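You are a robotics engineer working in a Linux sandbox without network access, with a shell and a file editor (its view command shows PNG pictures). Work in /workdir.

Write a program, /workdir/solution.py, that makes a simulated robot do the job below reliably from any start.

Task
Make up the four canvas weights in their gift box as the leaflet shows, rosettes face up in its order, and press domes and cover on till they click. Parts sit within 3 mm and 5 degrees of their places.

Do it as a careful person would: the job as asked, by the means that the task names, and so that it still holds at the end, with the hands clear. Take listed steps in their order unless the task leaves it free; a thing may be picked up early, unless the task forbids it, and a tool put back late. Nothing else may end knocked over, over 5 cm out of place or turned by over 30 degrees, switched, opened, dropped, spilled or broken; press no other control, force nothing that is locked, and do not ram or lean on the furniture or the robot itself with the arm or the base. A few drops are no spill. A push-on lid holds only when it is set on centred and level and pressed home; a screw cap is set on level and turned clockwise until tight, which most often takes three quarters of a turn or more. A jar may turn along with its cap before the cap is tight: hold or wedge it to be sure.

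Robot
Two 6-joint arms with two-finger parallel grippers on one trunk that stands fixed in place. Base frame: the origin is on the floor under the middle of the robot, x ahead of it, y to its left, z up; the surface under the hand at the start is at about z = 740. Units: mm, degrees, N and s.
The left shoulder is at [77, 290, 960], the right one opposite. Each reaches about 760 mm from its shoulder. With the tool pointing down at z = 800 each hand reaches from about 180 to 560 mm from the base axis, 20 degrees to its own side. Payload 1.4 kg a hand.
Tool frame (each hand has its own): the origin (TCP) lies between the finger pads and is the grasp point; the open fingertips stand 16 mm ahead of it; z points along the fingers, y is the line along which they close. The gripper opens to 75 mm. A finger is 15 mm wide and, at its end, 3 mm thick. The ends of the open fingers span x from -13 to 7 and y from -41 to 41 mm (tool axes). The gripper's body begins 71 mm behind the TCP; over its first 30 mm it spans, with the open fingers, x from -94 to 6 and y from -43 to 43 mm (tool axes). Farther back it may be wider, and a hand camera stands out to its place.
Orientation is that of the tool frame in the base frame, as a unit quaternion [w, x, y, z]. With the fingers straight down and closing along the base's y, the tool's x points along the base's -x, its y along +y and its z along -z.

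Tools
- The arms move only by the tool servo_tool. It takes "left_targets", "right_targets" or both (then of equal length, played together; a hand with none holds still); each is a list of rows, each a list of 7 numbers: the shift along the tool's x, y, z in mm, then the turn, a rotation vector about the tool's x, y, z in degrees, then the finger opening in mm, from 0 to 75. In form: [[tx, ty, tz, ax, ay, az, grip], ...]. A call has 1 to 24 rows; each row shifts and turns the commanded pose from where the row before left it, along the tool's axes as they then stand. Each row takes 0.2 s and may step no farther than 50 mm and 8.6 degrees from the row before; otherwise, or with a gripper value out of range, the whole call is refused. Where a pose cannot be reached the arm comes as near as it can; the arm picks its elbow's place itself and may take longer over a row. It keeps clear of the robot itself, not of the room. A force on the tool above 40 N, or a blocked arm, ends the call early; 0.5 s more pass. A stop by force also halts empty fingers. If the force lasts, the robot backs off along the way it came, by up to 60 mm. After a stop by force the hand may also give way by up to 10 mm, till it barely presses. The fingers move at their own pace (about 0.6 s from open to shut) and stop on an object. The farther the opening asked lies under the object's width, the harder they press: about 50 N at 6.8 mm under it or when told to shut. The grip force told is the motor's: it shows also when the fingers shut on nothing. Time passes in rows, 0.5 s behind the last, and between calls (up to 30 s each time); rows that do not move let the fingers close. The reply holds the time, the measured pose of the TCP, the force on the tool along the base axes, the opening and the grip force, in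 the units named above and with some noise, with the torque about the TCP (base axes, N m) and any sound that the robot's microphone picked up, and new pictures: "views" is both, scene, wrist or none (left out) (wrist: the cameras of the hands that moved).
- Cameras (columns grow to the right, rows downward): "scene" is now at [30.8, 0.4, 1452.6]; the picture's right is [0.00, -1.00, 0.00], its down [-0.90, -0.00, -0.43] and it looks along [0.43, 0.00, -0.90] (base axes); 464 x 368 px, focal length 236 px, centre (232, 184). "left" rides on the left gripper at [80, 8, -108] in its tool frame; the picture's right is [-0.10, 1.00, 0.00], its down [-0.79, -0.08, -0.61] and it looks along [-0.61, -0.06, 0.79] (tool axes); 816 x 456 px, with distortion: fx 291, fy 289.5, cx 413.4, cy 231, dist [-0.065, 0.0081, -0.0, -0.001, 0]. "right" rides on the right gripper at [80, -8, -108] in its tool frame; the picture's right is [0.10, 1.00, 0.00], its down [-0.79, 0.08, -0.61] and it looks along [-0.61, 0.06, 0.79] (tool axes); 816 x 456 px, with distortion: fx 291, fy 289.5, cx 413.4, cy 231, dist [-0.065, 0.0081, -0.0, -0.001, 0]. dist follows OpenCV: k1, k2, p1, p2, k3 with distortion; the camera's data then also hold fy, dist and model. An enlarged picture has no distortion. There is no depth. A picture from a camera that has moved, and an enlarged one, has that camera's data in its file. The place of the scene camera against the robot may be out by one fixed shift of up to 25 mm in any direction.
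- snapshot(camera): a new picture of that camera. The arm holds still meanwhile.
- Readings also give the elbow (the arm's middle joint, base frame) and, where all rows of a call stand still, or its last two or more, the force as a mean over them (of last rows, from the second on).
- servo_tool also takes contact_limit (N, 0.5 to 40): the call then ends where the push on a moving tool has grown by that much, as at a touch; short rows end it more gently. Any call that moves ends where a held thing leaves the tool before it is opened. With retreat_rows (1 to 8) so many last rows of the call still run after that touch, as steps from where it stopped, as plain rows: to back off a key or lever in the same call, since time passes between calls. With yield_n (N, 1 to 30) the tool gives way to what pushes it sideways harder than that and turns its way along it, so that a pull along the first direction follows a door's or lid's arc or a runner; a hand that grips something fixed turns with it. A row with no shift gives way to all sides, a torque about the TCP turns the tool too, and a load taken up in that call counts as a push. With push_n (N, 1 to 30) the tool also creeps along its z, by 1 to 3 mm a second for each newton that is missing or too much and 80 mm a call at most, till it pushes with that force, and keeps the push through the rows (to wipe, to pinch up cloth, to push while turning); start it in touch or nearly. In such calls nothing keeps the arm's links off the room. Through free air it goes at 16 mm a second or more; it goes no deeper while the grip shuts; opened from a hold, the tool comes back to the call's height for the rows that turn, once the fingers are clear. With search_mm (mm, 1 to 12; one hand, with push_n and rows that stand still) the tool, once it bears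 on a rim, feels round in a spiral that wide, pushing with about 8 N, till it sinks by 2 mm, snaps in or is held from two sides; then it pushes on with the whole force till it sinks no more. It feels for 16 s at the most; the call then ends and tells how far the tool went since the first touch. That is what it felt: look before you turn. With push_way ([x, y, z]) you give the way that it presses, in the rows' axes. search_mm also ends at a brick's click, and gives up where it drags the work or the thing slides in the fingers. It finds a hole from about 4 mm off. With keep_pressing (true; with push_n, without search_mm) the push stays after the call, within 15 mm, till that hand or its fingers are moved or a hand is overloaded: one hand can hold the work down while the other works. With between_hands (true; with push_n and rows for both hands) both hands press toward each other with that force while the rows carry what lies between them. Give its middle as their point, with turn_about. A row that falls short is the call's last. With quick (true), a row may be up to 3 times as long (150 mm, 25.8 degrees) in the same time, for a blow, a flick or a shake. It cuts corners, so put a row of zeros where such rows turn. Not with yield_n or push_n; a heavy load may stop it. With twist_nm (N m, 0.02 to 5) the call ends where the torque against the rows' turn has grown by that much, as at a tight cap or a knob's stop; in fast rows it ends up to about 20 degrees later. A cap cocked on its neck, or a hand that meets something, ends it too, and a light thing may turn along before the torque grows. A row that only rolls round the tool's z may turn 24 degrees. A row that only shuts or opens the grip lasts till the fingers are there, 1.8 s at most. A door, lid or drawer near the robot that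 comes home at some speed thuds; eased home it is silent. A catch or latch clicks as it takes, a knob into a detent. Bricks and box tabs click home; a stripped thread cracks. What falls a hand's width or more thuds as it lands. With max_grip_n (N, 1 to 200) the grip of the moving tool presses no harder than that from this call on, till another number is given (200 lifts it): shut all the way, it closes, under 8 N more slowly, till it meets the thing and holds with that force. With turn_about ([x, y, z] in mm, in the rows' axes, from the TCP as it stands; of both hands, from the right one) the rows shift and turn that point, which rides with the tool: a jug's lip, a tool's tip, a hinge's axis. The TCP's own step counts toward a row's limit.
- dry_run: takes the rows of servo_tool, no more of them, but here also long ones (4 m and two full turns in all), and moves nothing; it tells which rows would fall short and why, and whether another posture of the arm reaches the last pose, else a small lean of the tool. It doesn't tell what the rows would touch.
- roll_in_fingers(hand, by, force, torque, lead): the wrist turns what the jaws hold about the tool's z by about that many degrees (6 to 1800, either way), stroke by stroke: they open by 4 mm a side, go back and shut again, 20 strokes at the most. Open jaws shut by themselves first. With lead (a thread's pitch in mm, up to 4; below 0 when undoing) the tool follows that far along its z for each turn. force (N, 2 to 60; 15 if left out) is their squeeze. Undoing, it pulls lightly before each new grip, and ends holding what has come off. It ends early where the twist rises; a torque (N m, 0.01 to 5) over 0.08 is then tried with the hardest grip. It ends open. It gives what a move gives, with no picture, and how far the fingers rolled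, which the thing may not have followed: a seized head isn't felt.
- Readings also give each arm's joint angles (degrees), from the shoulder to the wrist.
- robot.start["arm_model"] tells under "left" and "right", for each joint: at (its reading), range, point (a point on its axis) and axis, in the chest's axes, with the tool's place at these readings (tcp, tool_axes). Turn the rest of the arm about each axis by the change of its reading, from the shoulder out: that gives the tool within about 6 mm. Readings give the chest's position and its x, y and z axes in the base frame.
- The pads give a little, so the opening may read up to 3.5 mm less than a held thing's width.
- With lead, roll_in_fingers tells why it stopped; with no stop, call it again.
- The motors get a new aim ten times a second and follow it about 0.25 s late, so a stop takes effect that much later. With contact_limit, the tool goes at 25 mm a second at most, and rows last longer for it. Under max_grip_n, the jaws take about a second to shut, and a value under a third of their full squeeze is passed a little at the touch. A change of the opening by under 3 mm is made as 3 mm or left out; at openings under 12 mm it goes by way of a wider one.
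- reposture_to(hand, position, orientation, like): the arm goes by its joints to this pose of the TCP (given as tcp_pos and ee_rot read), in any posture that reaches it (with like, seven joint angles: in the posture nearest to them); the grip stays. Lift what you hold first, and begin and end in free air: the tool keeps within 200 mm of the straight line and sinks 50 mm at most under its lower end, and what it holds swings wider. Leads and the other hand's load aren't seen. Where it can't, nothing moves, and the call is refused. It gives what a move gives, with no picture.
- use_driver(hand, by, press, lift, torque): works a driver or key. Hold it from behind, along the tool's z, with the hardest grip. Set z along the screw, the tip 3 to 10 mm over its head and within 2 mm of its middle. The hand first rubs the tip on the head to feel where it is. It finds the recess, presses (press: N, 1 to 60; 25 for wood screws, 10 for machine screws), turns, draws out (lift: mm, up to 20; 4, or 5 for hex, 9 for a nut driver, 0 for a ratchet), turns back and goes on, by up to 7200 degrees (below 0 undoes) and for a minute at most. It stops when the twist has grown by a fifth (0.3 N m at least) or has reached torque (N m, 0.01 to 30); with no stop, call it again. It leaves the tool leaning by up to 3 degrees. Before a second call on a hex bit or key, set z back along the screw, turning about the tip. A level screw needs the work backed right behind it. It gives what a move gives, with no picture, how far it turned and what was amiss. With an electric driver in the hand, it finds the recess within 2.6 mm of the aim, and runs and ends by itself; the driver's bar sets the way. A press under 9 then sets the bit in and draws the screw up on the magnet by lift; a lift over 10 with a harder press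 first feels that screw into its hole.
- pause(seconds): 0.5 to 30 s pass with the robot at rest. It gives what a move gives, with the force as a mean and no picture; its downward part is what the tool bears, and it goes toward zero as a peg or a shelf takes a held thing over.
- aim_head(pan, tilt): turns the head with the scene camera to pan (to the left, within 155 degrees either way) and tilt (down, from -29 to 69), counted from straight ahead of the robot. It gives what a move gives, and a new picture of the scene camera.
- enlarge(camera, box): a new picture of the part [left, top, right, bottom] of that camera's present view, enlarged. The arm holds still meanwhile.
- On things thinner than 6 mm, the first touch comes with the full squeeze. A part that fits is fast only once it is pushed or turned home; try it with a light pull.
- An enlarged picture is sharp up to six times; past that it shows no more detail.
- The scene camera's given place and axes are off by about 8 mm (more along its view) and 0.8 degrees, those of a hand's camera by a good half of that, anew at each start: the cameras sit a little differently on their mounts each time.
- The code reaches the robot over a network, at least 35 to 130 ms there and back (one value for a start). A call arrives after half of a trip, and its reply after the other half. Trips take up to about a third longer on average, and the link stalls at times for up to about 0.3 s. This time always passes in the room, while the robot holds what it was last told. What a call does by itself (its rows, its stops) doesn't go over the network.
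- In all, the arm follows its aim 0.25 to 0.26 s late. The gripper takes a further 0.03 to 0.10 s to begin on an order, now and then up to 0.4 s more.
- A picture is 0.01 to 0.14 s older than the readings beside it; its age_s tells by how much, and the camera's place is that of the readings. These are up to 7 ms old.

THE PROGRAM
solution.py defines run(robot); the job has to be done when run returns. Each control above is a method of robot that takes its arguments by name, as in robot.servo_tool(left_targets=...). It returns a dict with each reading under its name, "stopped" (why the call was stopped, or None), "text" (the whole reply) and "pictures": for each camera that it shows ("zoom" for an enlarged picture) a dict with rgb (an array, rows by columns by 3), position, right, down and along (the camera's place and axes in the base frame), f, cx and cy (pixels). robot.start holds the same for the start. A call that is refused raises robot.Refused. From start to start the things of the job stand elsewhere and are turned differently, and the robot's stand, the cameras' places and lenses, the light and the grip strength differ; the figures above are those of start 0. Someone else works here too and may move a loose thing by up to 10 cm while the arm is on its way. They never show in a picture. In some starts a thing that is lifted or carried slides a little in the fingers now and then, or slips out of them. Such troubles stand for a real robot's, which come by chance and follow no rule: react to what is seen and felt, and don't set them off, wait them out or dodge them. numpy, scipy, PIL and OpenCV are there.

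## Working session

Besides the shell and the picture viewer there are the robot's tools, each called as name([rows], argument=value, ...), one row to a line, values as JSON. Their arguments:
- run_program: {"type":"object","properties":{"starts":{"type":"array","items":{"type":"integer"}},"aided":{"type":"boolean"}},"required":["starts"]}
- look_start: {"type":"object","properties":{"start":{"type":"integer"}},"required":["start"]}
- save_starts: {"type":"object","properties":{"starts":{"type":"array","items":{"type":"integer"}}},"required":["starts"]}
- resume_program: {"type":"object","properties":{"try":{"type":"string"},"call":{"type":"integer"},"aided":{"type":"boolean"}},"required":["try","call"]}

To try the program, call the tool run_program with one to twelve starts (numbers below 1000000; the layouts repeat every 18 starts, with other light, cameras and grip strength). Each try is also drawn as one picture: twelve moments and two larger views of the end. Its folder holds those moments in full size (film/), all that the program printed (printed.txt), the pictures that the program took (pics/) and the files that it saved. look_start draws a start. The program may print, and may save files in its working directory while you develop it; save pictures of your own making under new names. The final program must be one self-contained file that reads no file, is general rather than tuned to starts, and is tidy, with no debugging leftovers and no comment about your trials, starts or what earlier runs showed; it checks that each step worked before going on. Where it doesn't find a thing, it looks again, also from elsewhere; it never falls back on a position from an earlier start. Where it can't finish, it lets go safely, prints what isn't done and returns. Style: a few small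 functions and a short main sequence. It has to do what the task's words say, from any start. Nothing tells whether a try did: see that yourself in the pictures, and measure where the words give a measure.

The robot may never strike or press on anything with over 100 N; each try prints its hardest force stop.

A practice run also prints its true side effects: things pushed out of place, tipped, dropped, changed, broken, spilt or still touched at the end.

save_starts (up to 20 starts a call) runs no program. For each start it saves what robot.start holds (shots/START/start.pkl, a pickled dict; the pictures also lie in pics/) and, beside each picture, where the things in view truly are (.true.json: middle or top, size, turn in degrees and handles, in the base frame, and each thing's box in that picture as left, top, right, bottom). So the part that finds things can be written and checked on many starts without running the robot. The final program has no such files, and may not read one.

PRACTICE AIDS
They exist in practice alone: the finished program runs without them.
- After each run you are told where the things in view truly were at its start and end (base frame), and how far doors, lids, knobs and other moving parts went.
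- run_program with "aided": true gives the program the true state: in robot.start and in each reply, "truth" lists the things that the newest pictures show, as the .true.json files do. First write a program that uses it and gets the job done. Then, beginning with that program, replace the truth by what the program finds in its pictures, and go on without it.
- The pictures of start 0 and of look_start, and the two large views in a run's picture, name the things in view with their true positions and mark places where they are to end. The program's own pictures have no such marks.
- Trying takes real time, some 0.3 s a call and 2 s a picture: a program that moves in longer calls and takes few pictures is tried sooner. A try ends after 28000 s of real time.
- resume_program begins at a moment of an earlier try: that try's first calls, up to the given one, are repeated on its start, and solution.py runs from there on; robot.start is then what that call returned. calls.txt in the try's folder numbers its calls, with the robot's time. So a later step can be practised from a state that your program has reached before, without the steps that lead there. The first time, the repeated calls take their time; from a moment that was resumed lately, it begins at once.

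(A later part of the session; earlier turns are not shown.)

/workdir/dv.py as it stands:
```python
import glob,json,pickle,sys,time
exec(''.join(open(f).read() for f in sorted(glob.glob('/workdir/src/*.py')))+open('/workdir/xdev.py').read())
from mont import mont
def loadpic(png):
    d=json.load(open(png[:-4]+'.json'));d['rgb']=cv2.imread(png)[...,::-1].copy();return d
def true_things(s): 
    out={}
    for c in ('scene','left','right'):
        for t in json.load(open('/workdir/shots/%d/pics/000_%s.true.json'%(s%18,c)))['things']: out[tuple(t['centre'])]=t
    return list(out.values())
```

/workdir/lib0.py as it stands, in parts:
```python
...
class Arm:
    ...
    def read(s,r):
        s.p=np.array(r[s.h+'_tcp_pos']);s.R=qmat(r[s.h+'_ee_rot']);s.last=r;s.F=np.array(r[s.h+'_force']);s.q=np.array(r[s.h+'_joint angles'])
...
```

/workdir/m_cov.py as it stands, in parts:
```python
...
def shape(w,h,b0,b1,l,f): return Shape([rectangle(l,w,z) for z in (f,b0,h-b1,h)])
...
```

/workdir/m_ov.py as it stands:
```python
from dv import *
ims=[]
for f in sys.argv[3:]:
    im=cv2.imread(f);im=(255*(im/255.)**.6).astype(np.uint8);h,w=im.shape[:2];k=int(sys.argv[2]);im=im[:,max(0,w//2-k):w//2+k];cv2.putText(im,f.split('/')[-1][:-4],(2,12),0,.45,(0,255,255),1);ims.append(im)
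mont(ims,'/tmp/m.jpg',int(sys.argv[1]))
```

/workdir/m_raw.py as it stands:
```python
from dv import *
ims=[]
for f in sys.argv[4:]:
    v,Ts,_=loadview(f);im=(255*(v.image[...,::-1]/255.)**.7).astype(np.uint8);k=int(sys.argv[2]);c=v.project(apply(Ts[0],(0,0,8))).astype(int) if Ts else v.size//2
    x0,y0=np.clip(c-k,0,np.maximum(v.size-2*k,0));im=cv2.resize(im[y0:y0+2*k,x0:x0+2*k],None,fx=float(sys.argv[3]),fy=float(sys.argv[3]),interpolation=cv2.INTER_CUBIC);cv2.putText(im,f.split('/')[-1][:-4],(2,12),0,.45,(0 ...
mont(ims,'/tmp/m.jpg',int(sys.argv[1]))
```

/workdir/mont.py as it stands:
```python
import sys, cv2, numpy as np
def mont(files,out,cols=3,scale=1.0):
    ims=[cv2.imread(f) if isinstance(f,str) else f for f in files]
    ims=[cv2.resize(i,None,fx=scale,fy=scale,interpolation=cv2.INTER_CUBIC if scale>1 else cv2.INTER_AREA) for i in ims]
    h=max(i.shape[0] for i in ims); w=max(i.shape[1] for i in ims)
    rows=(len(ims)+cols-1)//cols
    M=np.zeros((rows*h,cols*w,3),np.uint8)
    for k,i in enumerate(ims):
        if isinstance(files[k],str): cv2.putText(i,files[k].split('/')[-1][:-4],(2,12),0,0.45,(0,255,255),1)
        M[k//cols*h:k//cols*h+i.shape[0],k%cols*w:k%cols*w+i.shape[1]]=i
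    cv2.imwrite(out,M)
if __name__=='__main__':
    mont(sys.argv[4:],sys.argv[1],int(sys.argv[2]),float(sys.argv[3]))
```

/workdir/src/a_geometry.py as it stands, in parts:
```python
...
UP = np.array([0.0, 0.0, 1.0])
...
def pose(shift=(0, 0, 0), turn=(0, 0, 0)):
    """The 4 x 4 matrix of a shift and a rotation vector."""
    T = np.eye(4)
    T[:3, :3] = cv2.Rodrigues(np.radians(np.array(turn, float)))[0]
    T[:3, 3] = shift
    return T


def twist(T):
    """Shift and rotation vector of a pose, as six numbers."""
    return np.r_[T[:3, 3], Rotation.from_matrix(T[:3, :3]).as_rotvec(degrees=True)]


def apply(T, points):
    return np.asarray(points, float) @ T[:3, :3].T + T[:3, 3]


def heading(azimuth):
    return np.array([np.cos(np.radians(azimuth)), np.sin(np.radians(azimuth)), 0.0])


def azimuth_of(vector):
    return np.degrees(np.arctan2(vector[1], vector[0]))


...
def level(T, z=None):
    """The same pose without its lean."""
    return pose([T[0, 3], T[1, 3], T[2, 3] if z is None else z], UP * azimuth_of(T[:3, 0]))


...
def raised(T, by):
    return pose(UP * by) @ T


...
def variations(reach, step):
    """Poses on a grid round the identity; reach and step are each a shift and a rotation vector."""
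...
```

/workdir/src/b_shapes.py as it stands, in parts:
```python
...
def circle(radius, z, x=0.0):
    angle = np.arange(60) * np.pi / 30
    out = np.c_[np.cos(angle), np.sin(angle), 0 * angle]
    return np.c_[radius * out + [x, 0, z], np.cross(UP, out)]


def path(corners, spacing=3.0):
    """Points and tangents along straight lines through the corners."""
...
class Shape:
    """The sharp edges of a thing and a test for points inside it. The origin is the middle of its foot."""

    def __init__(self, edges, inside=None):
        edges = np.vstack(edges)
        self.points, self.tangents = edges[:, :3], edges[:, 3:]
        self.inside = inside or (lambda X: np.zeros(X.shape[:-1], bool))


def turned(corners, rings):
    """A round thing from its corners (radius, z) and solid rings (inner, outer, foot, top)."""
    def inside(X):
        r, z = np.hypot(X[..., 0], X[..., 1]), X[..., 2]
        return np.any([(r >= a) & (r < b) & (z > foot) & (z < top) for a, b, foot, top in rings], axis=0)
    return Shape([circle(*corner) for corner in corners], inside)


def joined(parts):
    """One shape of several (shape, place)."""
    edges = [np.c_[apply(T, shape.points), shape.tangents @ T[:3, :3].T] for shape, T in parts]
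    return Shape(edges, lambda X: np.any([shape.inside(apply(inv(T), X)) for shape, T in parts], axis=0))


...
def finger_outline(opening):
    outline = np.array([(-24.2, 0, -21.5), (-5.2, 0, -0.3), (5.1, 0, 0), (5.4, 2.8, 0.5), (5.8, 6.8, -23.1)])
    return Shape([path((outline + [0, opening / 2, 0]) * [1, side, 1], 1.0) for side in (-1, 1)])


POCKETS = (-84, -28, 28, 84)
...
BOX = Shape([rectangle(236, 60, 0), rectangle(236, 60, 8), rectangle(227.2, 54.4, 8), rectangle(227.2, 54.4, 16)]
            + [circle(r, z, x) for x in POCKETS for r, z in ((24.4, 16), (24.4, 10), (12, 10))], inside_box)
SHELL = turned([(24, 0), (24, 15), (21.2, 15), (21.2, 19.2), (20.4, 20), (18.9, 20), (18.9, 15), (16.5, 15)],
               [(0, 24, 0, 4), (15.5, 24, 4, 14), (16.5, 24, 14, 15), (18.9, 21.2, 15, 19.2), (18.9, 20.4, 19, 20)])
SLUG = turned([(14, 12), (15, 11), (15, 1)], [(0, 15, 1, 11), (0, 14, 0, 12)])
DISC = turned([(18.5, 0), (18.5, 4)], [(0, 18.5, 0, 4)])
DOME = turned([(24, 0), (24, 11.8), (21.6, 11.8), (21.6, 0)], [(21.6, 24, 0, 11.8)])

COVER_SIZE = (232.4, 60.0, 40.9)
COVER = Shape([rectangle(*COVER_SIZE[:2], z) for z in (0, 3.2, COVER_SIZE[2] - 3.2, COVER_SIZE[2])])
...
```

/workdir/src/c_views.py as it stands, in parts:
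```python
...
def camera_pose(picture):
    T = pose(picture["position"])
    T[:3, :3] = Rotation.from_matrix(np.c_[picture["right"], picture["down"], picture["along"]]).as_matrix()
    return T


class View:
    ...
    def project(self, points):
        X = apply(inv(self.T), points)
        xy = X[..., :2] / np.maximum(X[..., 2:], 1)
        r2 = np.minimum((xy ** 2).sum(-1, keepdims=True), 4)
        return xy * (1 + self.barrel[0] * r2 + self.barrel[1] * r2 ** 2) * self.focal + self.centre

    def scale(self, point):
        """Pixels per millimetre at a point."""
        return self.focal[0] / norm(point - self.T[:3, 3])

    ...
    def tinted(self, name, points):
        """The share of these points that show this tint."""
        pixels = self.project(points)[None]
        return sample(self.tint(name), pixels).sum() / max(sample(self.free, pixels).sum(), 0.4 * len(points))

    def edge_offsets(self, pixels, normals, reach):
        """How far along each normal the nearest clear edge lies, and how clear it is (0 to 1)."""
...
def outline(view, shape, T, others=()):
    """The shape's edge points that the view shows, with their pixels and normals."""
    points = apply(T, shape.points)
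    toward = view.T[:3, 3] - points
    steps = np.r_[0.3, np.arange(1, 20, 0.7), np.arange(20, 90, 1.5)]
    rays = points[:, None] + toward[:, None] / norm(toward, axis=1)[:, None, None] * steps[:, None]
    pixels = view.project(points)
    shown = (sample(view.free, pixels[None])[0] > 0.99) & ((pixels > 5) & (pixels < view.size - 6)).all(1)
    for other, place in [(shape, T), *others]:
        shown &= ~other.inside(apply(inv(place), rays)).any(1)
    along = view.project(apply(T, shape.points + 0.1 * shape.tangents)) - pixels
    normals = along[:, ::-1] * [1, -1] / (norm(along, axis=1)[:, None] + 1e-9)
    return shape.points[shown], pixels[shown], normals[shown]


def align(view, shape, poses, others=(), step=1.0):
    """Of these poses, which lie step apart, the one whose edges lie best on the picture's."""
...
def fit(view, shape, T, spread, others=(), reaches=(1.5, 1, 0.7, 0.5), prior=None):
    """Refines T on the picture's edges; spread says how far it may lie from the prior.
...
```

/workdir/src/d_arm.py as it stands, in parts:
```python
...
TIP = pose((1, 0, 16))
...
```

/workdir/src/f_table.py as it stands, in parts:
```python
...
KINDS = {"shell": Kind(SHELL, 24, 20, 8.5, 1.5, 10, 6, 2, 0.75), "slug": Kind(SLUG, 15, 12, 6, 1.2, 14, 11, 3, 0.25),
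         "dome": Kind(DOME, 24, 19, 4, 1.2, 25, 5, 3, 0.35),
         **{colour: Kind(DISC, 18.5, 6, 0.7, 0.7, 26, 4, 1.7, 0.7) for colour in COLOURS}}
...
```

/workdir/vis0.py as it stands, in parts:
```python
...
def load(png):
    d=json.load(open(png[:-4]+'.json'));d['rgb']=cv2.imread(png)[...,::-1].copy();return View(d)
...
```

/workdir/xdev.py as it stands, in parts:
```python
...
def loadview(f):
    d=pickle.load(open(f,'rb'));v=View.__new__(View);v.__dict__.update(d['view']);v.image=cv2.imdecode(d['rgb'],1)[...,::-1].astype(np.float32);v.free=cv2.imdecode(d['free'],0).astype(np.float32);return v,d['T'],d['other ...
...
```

View /tmp/m.jpg

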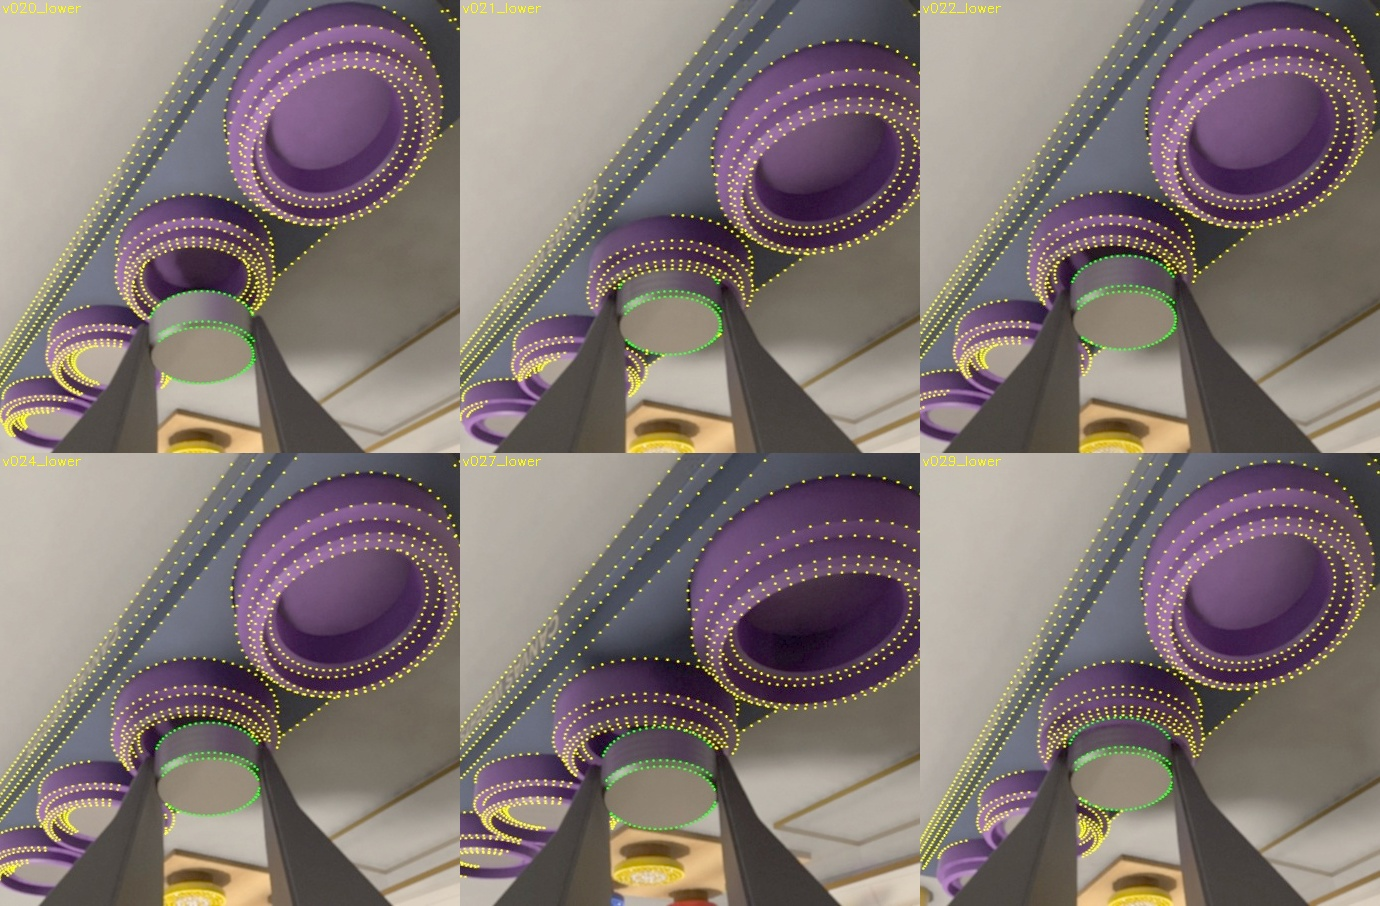

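```bash
cd /workdir; r=runs/030_start15; wc -l $r/calls.txt; sed -n 268,285p $r/calls.txt | cut -c1-220; ls $r/pics | head; ls $r/pics | wc -l; cat $r/printed.txt | head -20
```

```text
1011 runs/030_start15/calls.txt
268 374.7 s servo_tool
269 375.7 s servo_tool
270 377.0 s servo_tool
271 378.9 s servo_tool
272 380.1 s servo_tool
273 381.4 s servo_tool
274 381.5 s enlarge
275 389.1 s servo_tool
276 390.2 s servo_tool
277 390.3 s enlarge
278 391.5 s servo_tool
279 392.6 s servo_tool
280 393.6 s servo_tool
281 393.7 s enlarge
282 396.1 s servo_tool
283 397.5 s servo_tool
284 397.6 s enlarge
285 401.6 s servo_tool
1000_zoom.json
1000_zoom.png
1001_zoom.json
1001_zoom.png
1002_zoom.json
1002_zoom.png
1003_zoom.json
1003_zoom.png
1004_zoom.json
1004_zoom.png
582
Traceback (most recent call last):
  File "solution.py", line 1236, in run
    job.install(name,x)
    ~~~~~~~~~~~^^^^^^^^
  File "solution.py", line 944, in install
    raise Trouble(f"the {name} part does not get into its place")
<run_path>.Trouble: the dome part does not get into its place
```

```bash
cd /workdir; cat > m_fing.py <<'E'
from dv import *
d=pickle.load(open(sys.argv[1],'rb'));ims=[]
for side,w,f in zip(sys.argv[2::3],sys.argv[3::3],sys.argv[4::3]):
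    a=[a for a in d['arms'] if a['side']==side][0]
    cam=a['mount']@inv(TIP)@a['lens_to_tool']@camera_pose(a['lens'])
    v,Ts,_=loadview(f);v.free[:]=1
    # zoom keeps the camera's place but not its axes
    print(side,twist(a['mount']),cam[:3,3])
    S=finger_outline(float(w))
    T=Ts[0];print(twist(inv(T)@v.T))
    im=(255*(v.image[...,::-1]/255.)**.6).astype(np.uint8)
    tip=v.T@inv(cam)
    print('held',twist(inv(tip)@T))
    k=3;c=v.project(tip[:3,3]).astype(int);x0,y0=np.maximum(c-(110,70),0)
    im=cv2.resize(im[y0:y0+160,x0:x0+220],None,fx=k,fy=k,interpolation=cv2.INTER_CUBIC)
    for q in (v.project(apply(tip,S.points))-(x0,y0)+.5)*k-.5: cv2.circle(im,(int(q[0]),int(q[1])),1,(0,0,255),-1)
    F,s=fit(v,S,tip,(5,5,5,.3,.3,.5),reaches=(3,2,1.5,1,.7));print('fit',twist(inv(tip)@F),s)
    ims.append(im)
mont(ims,'/tmp/m.jpg',2)
E
r=runs/030_start15; python3 m_fing.py $r/ck0432_slug.pkl left 29 $r/v020_lower.pkl left 29 $r/v024_lower.pkl left 29 $r/v012_lower.pkl right 29 $r/v005_lower.pkl; cat $r/pics/1000_zoom.json
```

```text
left [ 2.2  2.8 -2.  -0.  -0.1 -0.1] [  81.3   10.1 -125.6]
[-118.5   10.9   90.9   96.2   86.1   50.5]
held [   3.6   -0.     2.    -0.3 -158.9    0.3]
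fit [ 0.4 -0.2 -1.3  0.1 -0.  -0. ] 0.7196969696969697
left [ 2.2  2.8 -2.  -0.  -0.1 -0.1] [  81.3   10.1 -125.6]
[-118.5   10.3   92.6   96.6   86.6   50.4]
held [   3.    -0.3    2.8   -0.1 -159.4   -0.2]
fit [ 0.5 -0.2 -1.4  0.1 -0.  -0. ] 0.6567164179104478
left [ 2.2  2.8 -2.  -0.  -0.1 -0.1] [  81.3   10.1 -125.6]
[-80.    9.6 128.2 109.7  99.7  34.6]
held [   2.1   -0.     3.1    0.1 -179.6   -0.3]
fit [ 1.1 -0.  -1.9  0.1 -0.   0.2] 0.6940298507462687
right [-1.7  0.2  1.  -0.2 -0.   0.1] [  77.3   -8.1 -122.5]
[-75.8  -6.7 128.1 101.6 111.   37.9]
held [  0.8  -1.    5.3   0.5 179.7   0.1]
fit [-0.1 -0.9 -0.4 -0.1  0.   0.2] 0.7910447761194029
{"position": [38.2, -0.0, 1458.7], "right": [-0.0007, -1.0, 0.0], "down": [-0.867, 0.0006, -0.4983], "along": [0.4983, -0.0004, -0.867], "f": 1076.7, "cx": -272.6, "cy": 343.5, "age_s": 0.034}
```

View /tmp/m.jpg

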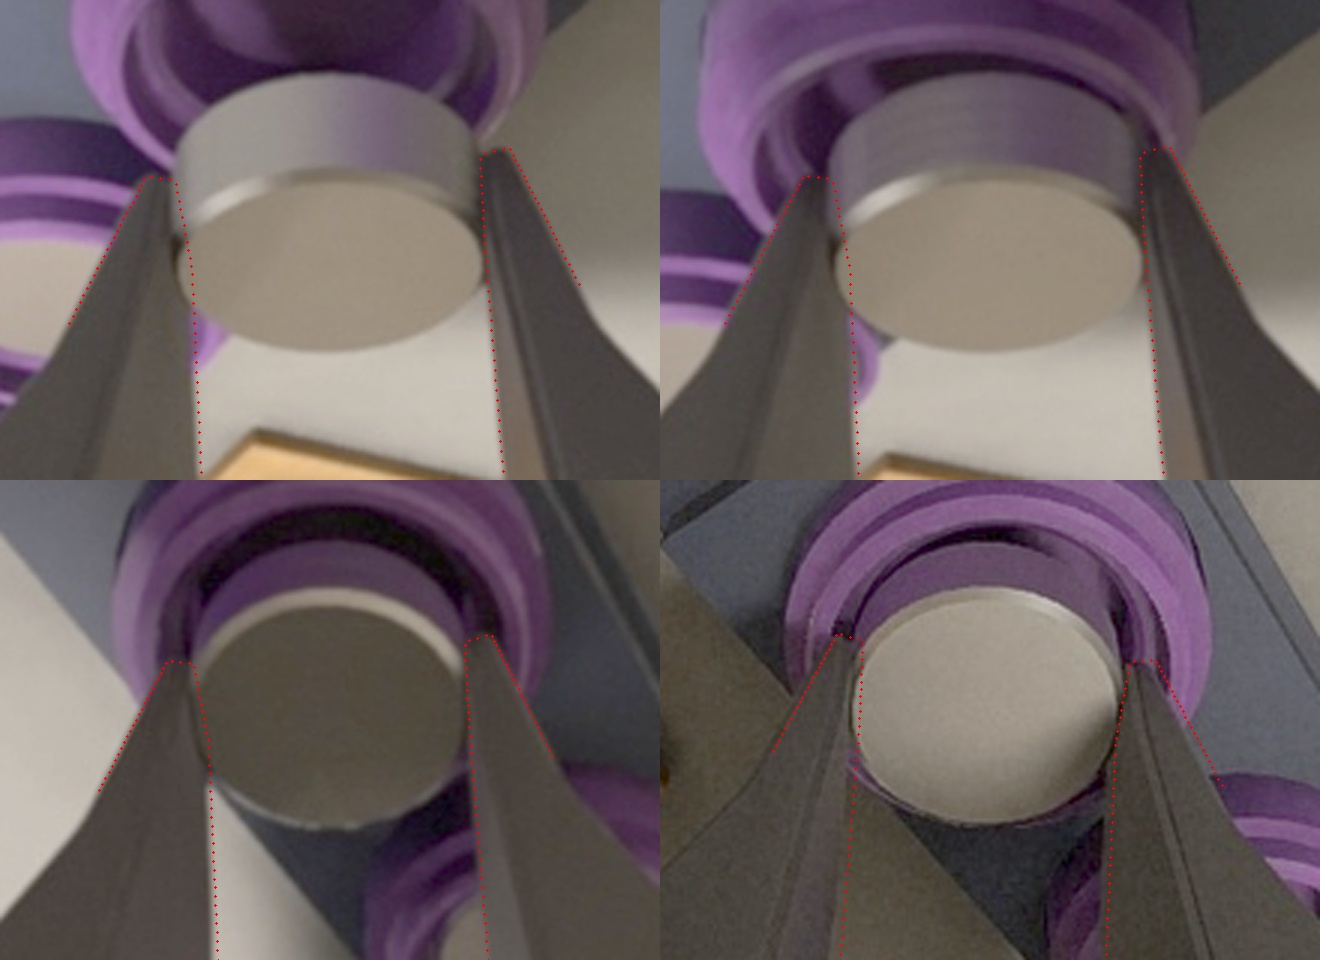

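```bash
cd /workdir; r=runs/030_start15; python3 m_raw.py 4 115 1.5 $r/v063_dome.pkl $r/v065_dome.pkl $r/v075_dome.pkl $r/v082_dome.pkl $r/v083_dome.pkl $r/v085_dome.pkl $r/v089_lower.pkl $r/v066_lower.pkl; cp /tmp/m.jpg /tmp/m1.jpg; python3 m_ov.py 3 230 $r/v065_dome.jpg $r/v082_dome.jpg $r/v083_dome.jpg $r/v085_dome.jpg $r/v089_lower.jpg $r/v077_lower.jpg
```

```text
(no output)
```

View /tmp/m1.jpg

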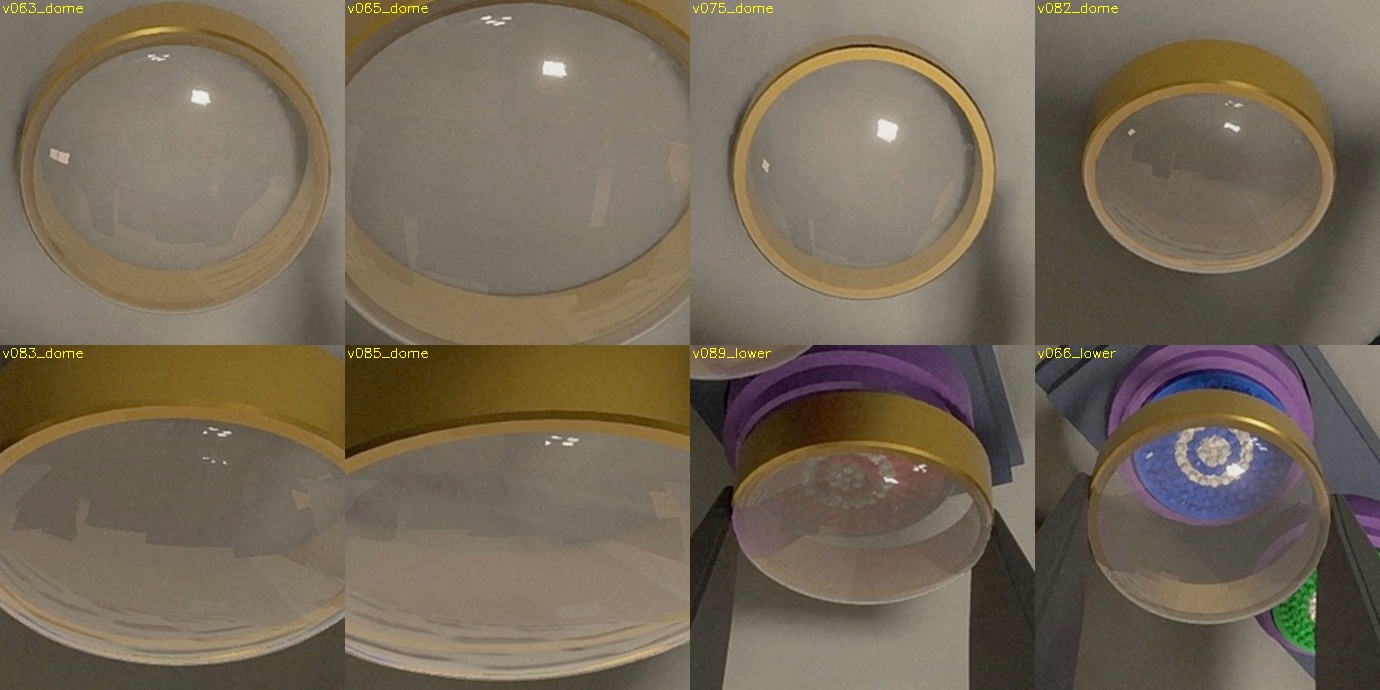

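View /tmp/m.jpg

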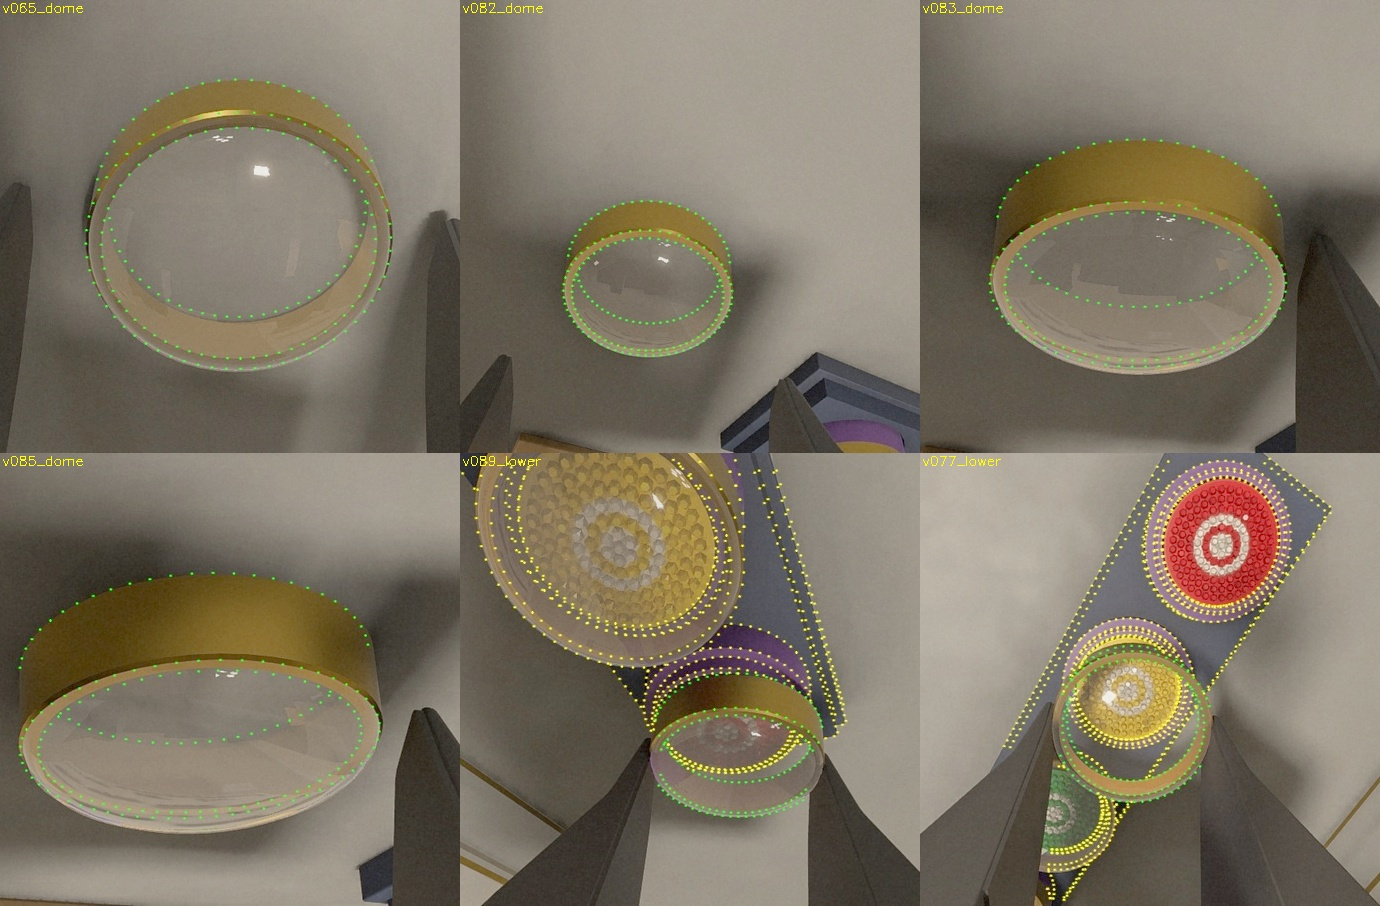

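```bash
cd /workdir; cat > m_z.py <<'E'
from dv import *
ims=[]
for f,box in (('v085_dome',(0,110,230,330)),('v065_dome',(60,60,290,280)),('v076_dome',(60,20,290,240))):
    v,Ts,_=loadview('runs/030_start15/%s.pkl'%f);im=(255*(v.image[...,::-1]/255.)**.7).astype(np.uint8)
    c=v.project(apply(Ts[0],(0,0,8))).astype(int);r=int(26*v.scale(Ts[0][:3,3]));print(c,r,v.size)
    x0,y0=max(c[0]-r,0),max(c[1]-r,0)
    ims.append(cv2.resize(im[y0:y0+230,x0:x0+200],None,fx=2.3,fy=2.3,interpolation=cv2.INTER_CUBIC))
mont(ims,'/tmp/m.jpg',3)
E
python3 m_z.py
```

```text
[375 272] 185 [816 453]
[415 240] 153 [816 453]
[389 242] 127 [816 453]
```

View /tmp/m.jpg

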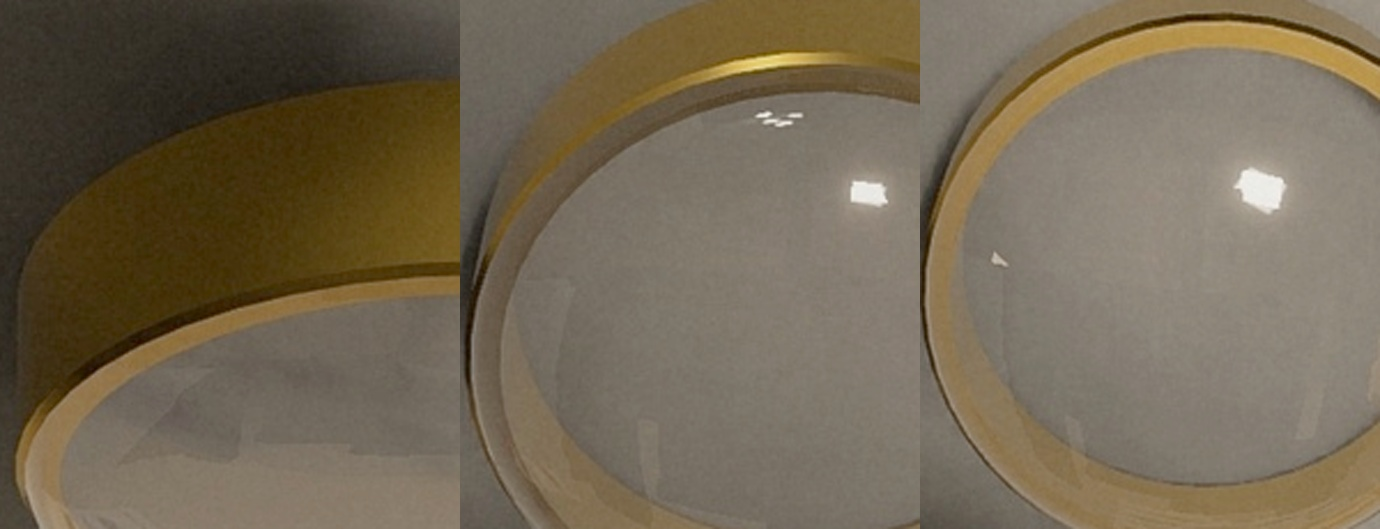

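```bash
cd /workdir; python3 - <<'E'
import re
p='src/b_shapes.py';s=open(p).read()
s=s.replace('''    """The sharp edges of a thing and a test for points inside it. The origin is the middle of its foot."""

    def __init__(self, edges, inside=None):
        edges = np.vstack(edges)
        self.points, self.tangents = edges[:, :3], edges[:, 3:]
        self.inside = inside or (lambda X: np.zeros(X.shape[:-1], bool))
''','''    """The sharp edges of a thing, a test for points inside it and its round wall (radius, foot, top).
    The origin is the middle of its foot."""

    def __init__(self, edges, inside=None, wall=None):
        edges = np.vstack(edges)
        self.points, self.tangents, self.wall = edges[:, :3], edges[:, 3:], wall
        self.inside = inside or (lambda X: np.zeros(X.shape[:-1], bool))

    def edges(self, eye):
        """Points and tangents of the edges, with the flanks of the wall as seen from eye."""
        edges = [np.c_[self.points, self.tangents]]
        if self.wall and norm(eye[:2]) > 2 * self.wall[0]:
            radius, foot, top = self.wall
            for side in (-1, 1):
                flank = radius * heading(azimuth_of(eye) + side * np.degrees(np.arccos(radius / norm(eye[:2]))))
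                edges.append(path([flank + UP * (foot + 1), flank + UP * (top - 1)], 1.5))
        return np.hsplit(np.vstack(edges), 2)
''')
s=s.replace('''    return Shape([circle(*corner) for corner in corners], inside)''','''    return Shape([circle(*corner) for corner in corners], inside, rings[0][1:])''')
s=s.replace('''"""A round thing from its corners (radius, z) and solid rings (inner, outer, foot, top)."""''','''"""A round thing from its corners (radius, z) and solid rings (inner, outer, foot, top), the wall's first."""''')
s=s.replace("[(0, 24, 0, 4), (15.5, 24, 4, 14), (16.5, 24, 14, 15),","[(16.5, 24, 0, 15), (0, 24, 0, 4), (15.5, 24, 4, 14),")
s=s.replace("DOME = turned([(24, 0), (24, 11.8), (21.6, 11.8), (21.6, 0)], [(21.6, 24, 0, 11.8)])",
"DOME = turned([(24, 0), (24, 11.4), (23.4, 12), (21.5, 12)],\n              [(0, 24, 0, 11.4), (0, 23.4, 11, 12), (0, 20, 12, 14), (0, 16, 14, 16), (0, 9, 16, 18)])")
open(p,'w').write(s)
p='src/c_views.py';s=open(p).read()
s=s.replace('''    points = apply(T, shape.points)
    toward =''','''    edges, tangents = shape.edges(apply(inv(T), view.T[:3, 3]))
    points = apply(T, edges)
    toward =''')
s=s.replace("apply(T, shape.points + 0.1 * shape.tangents)","apply(T, edges + 0.1 * tangents)").replace("return shape.points[shown]","return edges[shown]")
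open(p,'w').write(s)
E
cat > m_dome.py <<'E'
from dv import *
for pat,S in (('dome',DOME),('slug',SLUG)):
  for f in sorted(glob.glob('runs/030_start15/v*_%s.pkl'%pat)):
    v,Ts,_=loadview(f);T=Ts[0]
    T2=align(v,S,level(T)@variations((3,3,3,0,0,0),1));T2,s=fit(v,S,T2,(3,3,1.5,.3,.3,.01))
    T3,s3=fit(v,S,T2,(9,9,9,.3,.3,.01))
    e=v.T[:3,3]-T[:3,3]
    print(f[-13:-4],'el %.0f d %.0f'%(np.degrees(np.arcsin(e[2]/norm(e))),norm(e)),'old z %.1f'%(T[2,3]-740),'new z %.1f s %.2f'%(T2[2,3]-740,s),'free z %.1f s %.2f'%(T3[2,3]-740,s3),(T3-T)[:3,3])
E
python3 m_dome.py
```

```text
v063_dome el 65 d 182 old z -1.2 new z -1.9 s 0.76 free z -1.7 s 0.78 [-0.1 -0.  -0.5]
v064_dome el 58 d 148 old z -0.7 new z -0.4 s 0.79 free z -0.4 s 0.79 [-0.3 -0.1  0.3]
v065_dome el 59 d 150 old z -1.4 new z -0.4 s 0.80 free z -0.4 s 0.80 [-0.8  0.1  1.1]
v069_dome el 65 d 180 old z -1.4 new z -0.6 s 0.80 free z -0.5 s 0.80 [-0.4 -0.   0.9]
v070_dome el 59 d 147 old z -0.5 new z -0.4 s 0.81 free z -0.3 s 0.80 [-0.4 -0.1  0.2]
v075_dome el 74 d 181 old z 0.3 new z 0.9 s 0.92 free z 0.9 s 0.93 [-0.2 -0.   0.6]
v076_dome el 70 d 148 old z 1.1 new z 1.5 s 0.90 free z 1.5 s 0.91 [-0.1 -0.1  0.4]
v082_dome el 48 d 178 old z -2.6 new z -2.0 s 0.66 free z -1.9 s 0.67 [-1.1 -0.5  0.7]
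v083_dome el 37 d 149 old z -1.8 new z -1.0 s 0.60 free z -0.9 s 0.60 [-0.9 -0.3  0.8]
v084_dome el 38 d 149 old z -1.9 new z -1.0 s 0.56 free z -0.9 s 0.55 [-1.1 -0.3  1. ]
v085_dome el 29 d 150 old z -2.7 new z -2.1 s 0.62 free z -2.1 s 0.68 [-2.  -0.7  0.6]
v086_dome el 49 d 178 old z -2.4 new z -1.8 s 0.65 free z -1.7 s 0.66 [-1.1 -0.4  0.7]
v087_dome el 38 d 149 old z -1.9 new z -1.6 s 0.55 free z -1.1 s 0.57 [-0.7 -0.2  0.7]
v001_slug el 64 d 173 old z 0.6 new z 0.8 s 0.76 free z 0.9 s 0.76 [-0.  -0.1  0.2]
v002_slug el 59 d 149 old z 1.0 new z 1.0 s 0.87 free z 1.0 s 0.87 [ 0.  0. -0.]
v003_slug el 59 d 150 old z 1.2 new z 1.2 s 0.85 free z 1.2 s 0.85 [-0. -0.  0.]
v008_slug el 63 d 177 old z -0.9 new z -0.5 s 0.73 free z -0.3 s 0.75 [-0.3  0.1  0.6]
v009_slug el 59 d 154 old z 0.2 new z 0.2 s 0.79 free z 0.3 s 0.80 [-0.   0.   0.1]
v018_slug el 46 d 170 old z 0.3 new z 0.3 s 0.88 free z 0.3 s 0.88 [ 0.1  0.  -0.1]
v019_slug el 39 d 153 old z 0.5 new z 0.5 s 0.93 free z 0.5 s 0.93 [-0.  0. -0.]
v031_slug el 64 d 174 old z 0.4 new z 0.5 s 0.80 free z 0.5 s 0.80 [-0.1  0.   0.1]
v032_slug el 58 d 153 old z 0.9 new z 1.0 s 0.84 free z 1.0 s 0.85 [-0.1  0.   0.1]
```

```bash
cd /workdir; cat > m_dome2.py <<'E'
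from dv import *
ims=[]
for n in sys.argv[1:]:
    v,Ts,_=loadview('runs/030_start15/%s.pkl'%n);T=Ts[0];S=DOME
    T=align(v,S,level(T)@variations((3,3,3,0,0,0),1));T,s=fit(v,S,T,(3,3,1.5,.3,.3,.01))
    im=(255*(v.image[...,::-1]/255.)**.6).astype(np.uint8);c=v.project(apply(T,(0,0,8))).astype(int);r=int(27*v.scale(T[:3,3]));x0,y0=np.maximum(c-r,0);k=680/2/r
    im=cv2.resize(im[y0:y0+2*r,x0:x0+2*r],None,fx=k,fy=k,interpolation=cv2.INTER_CUBIC)
    _,px,nr=outline(v,S,T);o,cl=v.edge_offsets(px,nr,max(2,.5*v.scale(T[:3,3])))
    for q,oo,cc in zip((px-(x0,y0)+.5)*k-.5,o,cl): cv2.circle(im,(int(q[0]),int(q[1])),1,(0,255,0) if abs(oo)<1 and cc>0 else (0,0,255) if cc>0 else (255,0,0),-1)
    ims.append(im)
mont(ims,'/tmp/m.jpg',2)
E
python3 m_dome2.py v083_dome v065_dome v085_dome v082_dome
```

```text
(no output)
```

View /tmp/m.jpg

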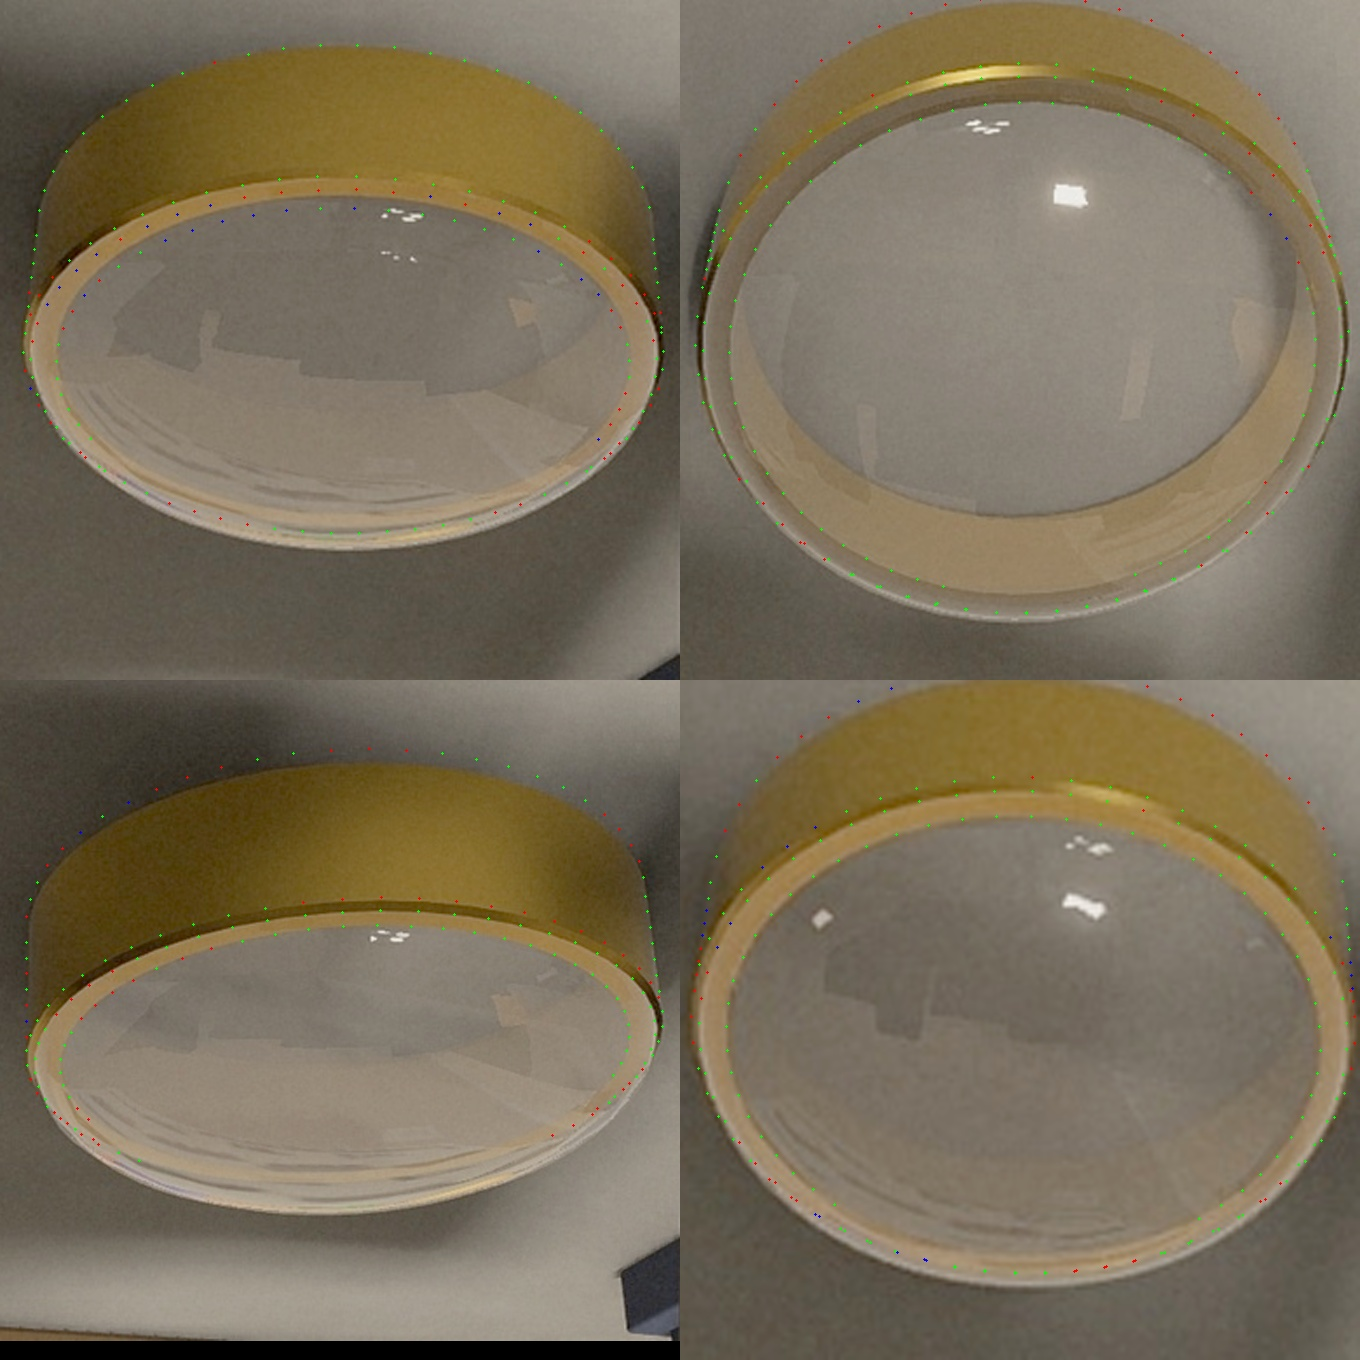

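```bash
cd /workdir; cat > m_dome.py <<'E'
from dv import *
V=[loadview(f) for f in sorted(glob.glob('runs/030_start15/v*_dome.pkl'))]
for h,c,ri in ((12,.6,21.5),(11.3,.6,21.5),(11,.6,21.5),(10.7,.6,21.5),(11,.5,21.5),(11,.8,21.5),(11,.6,21.3),(11,.6,21.7)):
  S=turned([(24, 0), (24, h-c), (24-c, h), (ri, h)],[(0, 24, 0, h-c), (0, 24-c, h-1, h), (0, 20.5, h, h+2.5), (0, 17, h+2, h+5), (0, 10, h+4, h+7)])
  zs=[];ss=[]
  for v,Ts,_ in V:
    T=Ts[0]
    T2=align(v,S,level(T)@variations((3,3,3,0,0,0),1));T2,s=fit(v,S,T2,(3,3,1.5,.3,.3,.01));zs.append(T2[2,3]-740);ss.append(s)
  print(h,c,ri,'%.3f'%np.mean(ss),np.array(zs),(100*np.array(ss)).astype(int))
E
python3 m_dome.py
```

```text
12 0.6 21.5 0.723 [-2.  -0.3 -0.3 -0.5 -0.3  0.9  1.5 -1.8 -0.9 -0.8 -2.2 -1.6 -1.5] [77 78 77 82 80 92 91 64 59 55 69 60 51]
11.3 0.6 21.5 0.799 [-1.3  0.4  0.4 -1.1  0.4  1.7  2.2 -0.6 -0.9 -0.6 -1.5 -0.2 -0.8] [85 88 84 86 88 92 92 71 76 68 60 68 75]
11 0.6 21.5 0.843 [-0.9  0.7  0.7  0.4  0.7  1.9  2.6 -0.4 -0.5 -0.4 -1.2 -0.4 -0.4] [85 86 88 87 88 91 92 73 84 82 73 74 86]
10.7 0.6 21.5 0.828 [-0.3  1.   1.1  0.2  1.1  2.2  2.9 -0.4 -0.2 -0.2 -0.9 -0.  -0. ] [85 88 88 82 88 91 92 74 80 81 69 72 82]
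11 0.5 21.5 0.867 [-1.   0.5  0.5 -0.8  0.6  1.8  2.2 -0.7 -0.6 -0.4 -1.2 -0.3 -0.4] [86 89 91 84 89 91 94 73 90 89 88 70 87]
11 0.8 21.5 0.720 [-0.9  0.8  0.9 -0.6  0.8  2.2  2.9 -0.6 -0.7 -0.5 -1.2 -0.4 -0.6] [82 69 69 80 68 89 78 73 65 66 57 70 64]
11 0.6 21.3 0.718 [-0.8  0.8  0.8 -0.9  0.8  2.6  2.6  0.2 -0.4 -0.3 -1.2  0.8 -0.2] [73 73 77 74 78 88 84 62 66 66 55 60 70]
11 0.6 21.7 0.760 [-1.2  0.7  0.7 -0.7  0.8  1.3  2.5  0.  -0.4 -0.3 -1.1 -0.5 -0.2] [83 72 74 79 73 84 78 63 80 74 69 72 78]
```

```bash
cd /workdir; python3 - <<'E'
p='src/b_shapes.py';s=open(p).read()
a=s.index("DOME = turned(");b=s.index("COVER_SIZE =")
s=s[:a]+"""DOME = turned([(24, 0), (24, 10.5), (23.5, 11), (21.5, 11)],
              [(0, 24, 0, 10.5), (0, 23.5, 10, 11), (0, 20.5, 11, 13.5), (0, 17, 13, 16), (0, 10, 15, 18)])
"""+s[b:]
open(p,'w').write(s)
E
cat > m_ins.py <<'E'
from dv import *
R='runs/030_start15/'
cases=[(7,'slug'),(16,'slug'),(17,'slug'),(30,'slug'),(37,'slug'),(43,'blue'),(50,'green'),(56,'yellow'),(62,'red'),(68,'dome'),(74,'dome'),(81,'dome'),(93,'dome')]
def lk(view,name,T):
    tint, radius, z = {"shell": ("purple", 19.6, 20), "slug": ("grey", 13, 12), "dome": ("gold", 24, 5)}.get(name, (name, 17.5, 4))
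    points = apply(T, circle(radius, z)[:, :3])
    if name == "dome":
        points = points[np.argsort(norm(points - view.T[:3, 3], axis=1))[:22]]
    return view.tinted(tint, points)
for n,name in cases:
    v,Ts,_=loadview(R+'v%03d_res.pkl'%n);box=Ts[1];K=KINDS[name];x=min(POCKETS,key=lambda x:abs(x-(inv(box)@Ts[0])[0,3]))
    asm=joined([(BOX,np.eye(4))]+[(SHELL,pose((p,0,10))) for p in POCKETS]);others=[(asm,box)]
    Sh,s=fit(v,SHELL,box@pose((x,0,10)),(1,1,.2,.2,.2,.01),[(K.shape,box@pose((x,0,K.seat)))],(1.2,.8,.5))
    seat=box@pose((*(inv(box)@Sh)[:2,3],K.seat));rim=K.rim;shape=K.shape
    t=time.time()
    cocked = align(v, shape, raised(seat, 0.75 * rim) @ variations((8, 8, 0.6 * rim, 12, 12, 0), (1, 1, 0.2 * rim, 6, 6, 1)), others)
    fits=[fit(v, shape, T, (2, 2, 2, 4, 4, 0.01), others) for T in (seat, cocked)]
    print(n,name,'%.2f'%s,*[z for F,s in fits for z in(twist(inv(seat)@F)[:5],'%.2f %.2f |'%(s,lk(v,name,F)))],'%.2f'%lk(v,name,seat),'%.1fs'%(time.time()-t))
E
python3 m_ins.py
```

```text
7 slug 0.79 [-0.3 -0.1  0.8 -2.2 -1.2] 0.72 1.00 | [-1.   0.7  1.1  0.2  0.8] 0.72 1.00 | 1.00 0.5s
16 slug 0.67 [-1.4  0.6  1.7 -1.9  4.2] 0.49 1.00 | [-0.2 -1.5  5.1 -7.4  5. ] 0.60 1.00 | 0.85 0.8s
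17 slug 0.71 [ 0.5 -0.2  0.7 -1.2  0.1] 0.66 0.97 | [ 1.  -0.2  1.4 -0.5 -0.9] 0.67 0.97 | 1.00 0.4s
30 slug 0.68 [ 0.   0.6  0.4  0.  -1.2] 0.71 1.00 | [ 0.6  1.4  1.9 -0.3  3.7] 0.59 1.00 | 1.00 0.4s
37 slug 0.69 [ 0.5  0.3  0.4 -0.3 -0.9] 0.67 1.00 | [ 1.4  0.1  1.8 -5.8  0.2] 0.52 1.00 | 1.00 0.4s
43 blue 0.77 [-0.4  0.2  1.1 -0.2 -1.6] 0.94 1.00 | [ 1.2  0.   0.8 -0.3 -4.8] 0.82 0.73 | 1.00 0.5s
50 green 0.80 [-0.4  0.1  1.2 -0.9 -2.3] 0.89 1.00 | [ 1.1 -0.4  0.1 -0.1 -1.1] 0.94 1.00 | 1.00 0.4s
56 yellow 0.68 [ 0.3  0.6  0.3  1.6 -0.5] 0.72 0.52 | [-1.3 -3.1  2.6 -7.1  3. ] 0.80 0.99 | 0.56 0.4s
62 red 0.73 [-0.6 -0.1  0.1 -0.8  0.4] 0.71 0.59 | [ 3.9  0.9  3.3  3.5 -8.5] 0.86 1.00 | 0.69 0.3s
68 dome 0.53 [-0.6  0.4  1.7  1.2  0.8] 0.70 0.66 | [-0.5  0.2  2.5 -0.1 -0.3] 0.78 0.69 | 0.74 0.5s
74 dome 0.58 [-0.5  0.2  1.1  1.2  1.5] 0.71 0.43 | [-0.3  0.2  2.2  0.5 -0.2] 0.79 0.44 | 0.46 0.5s
81 dome 0.68 [ 0.2  0.3  1.6 -0.   0.9] 0.80 0.36 | [0.2 0.4 1.7 0.  0.9] 0.80 0.36 | 0.39 0.5s
93 dome 0.51 [-0.3  0.3  0.7 -0.2  0.7] 0.52 0.05 | [ 2.   2.   1.5 -5.3  0.7] 0.48 0.00 | 0.04 0.5s
```

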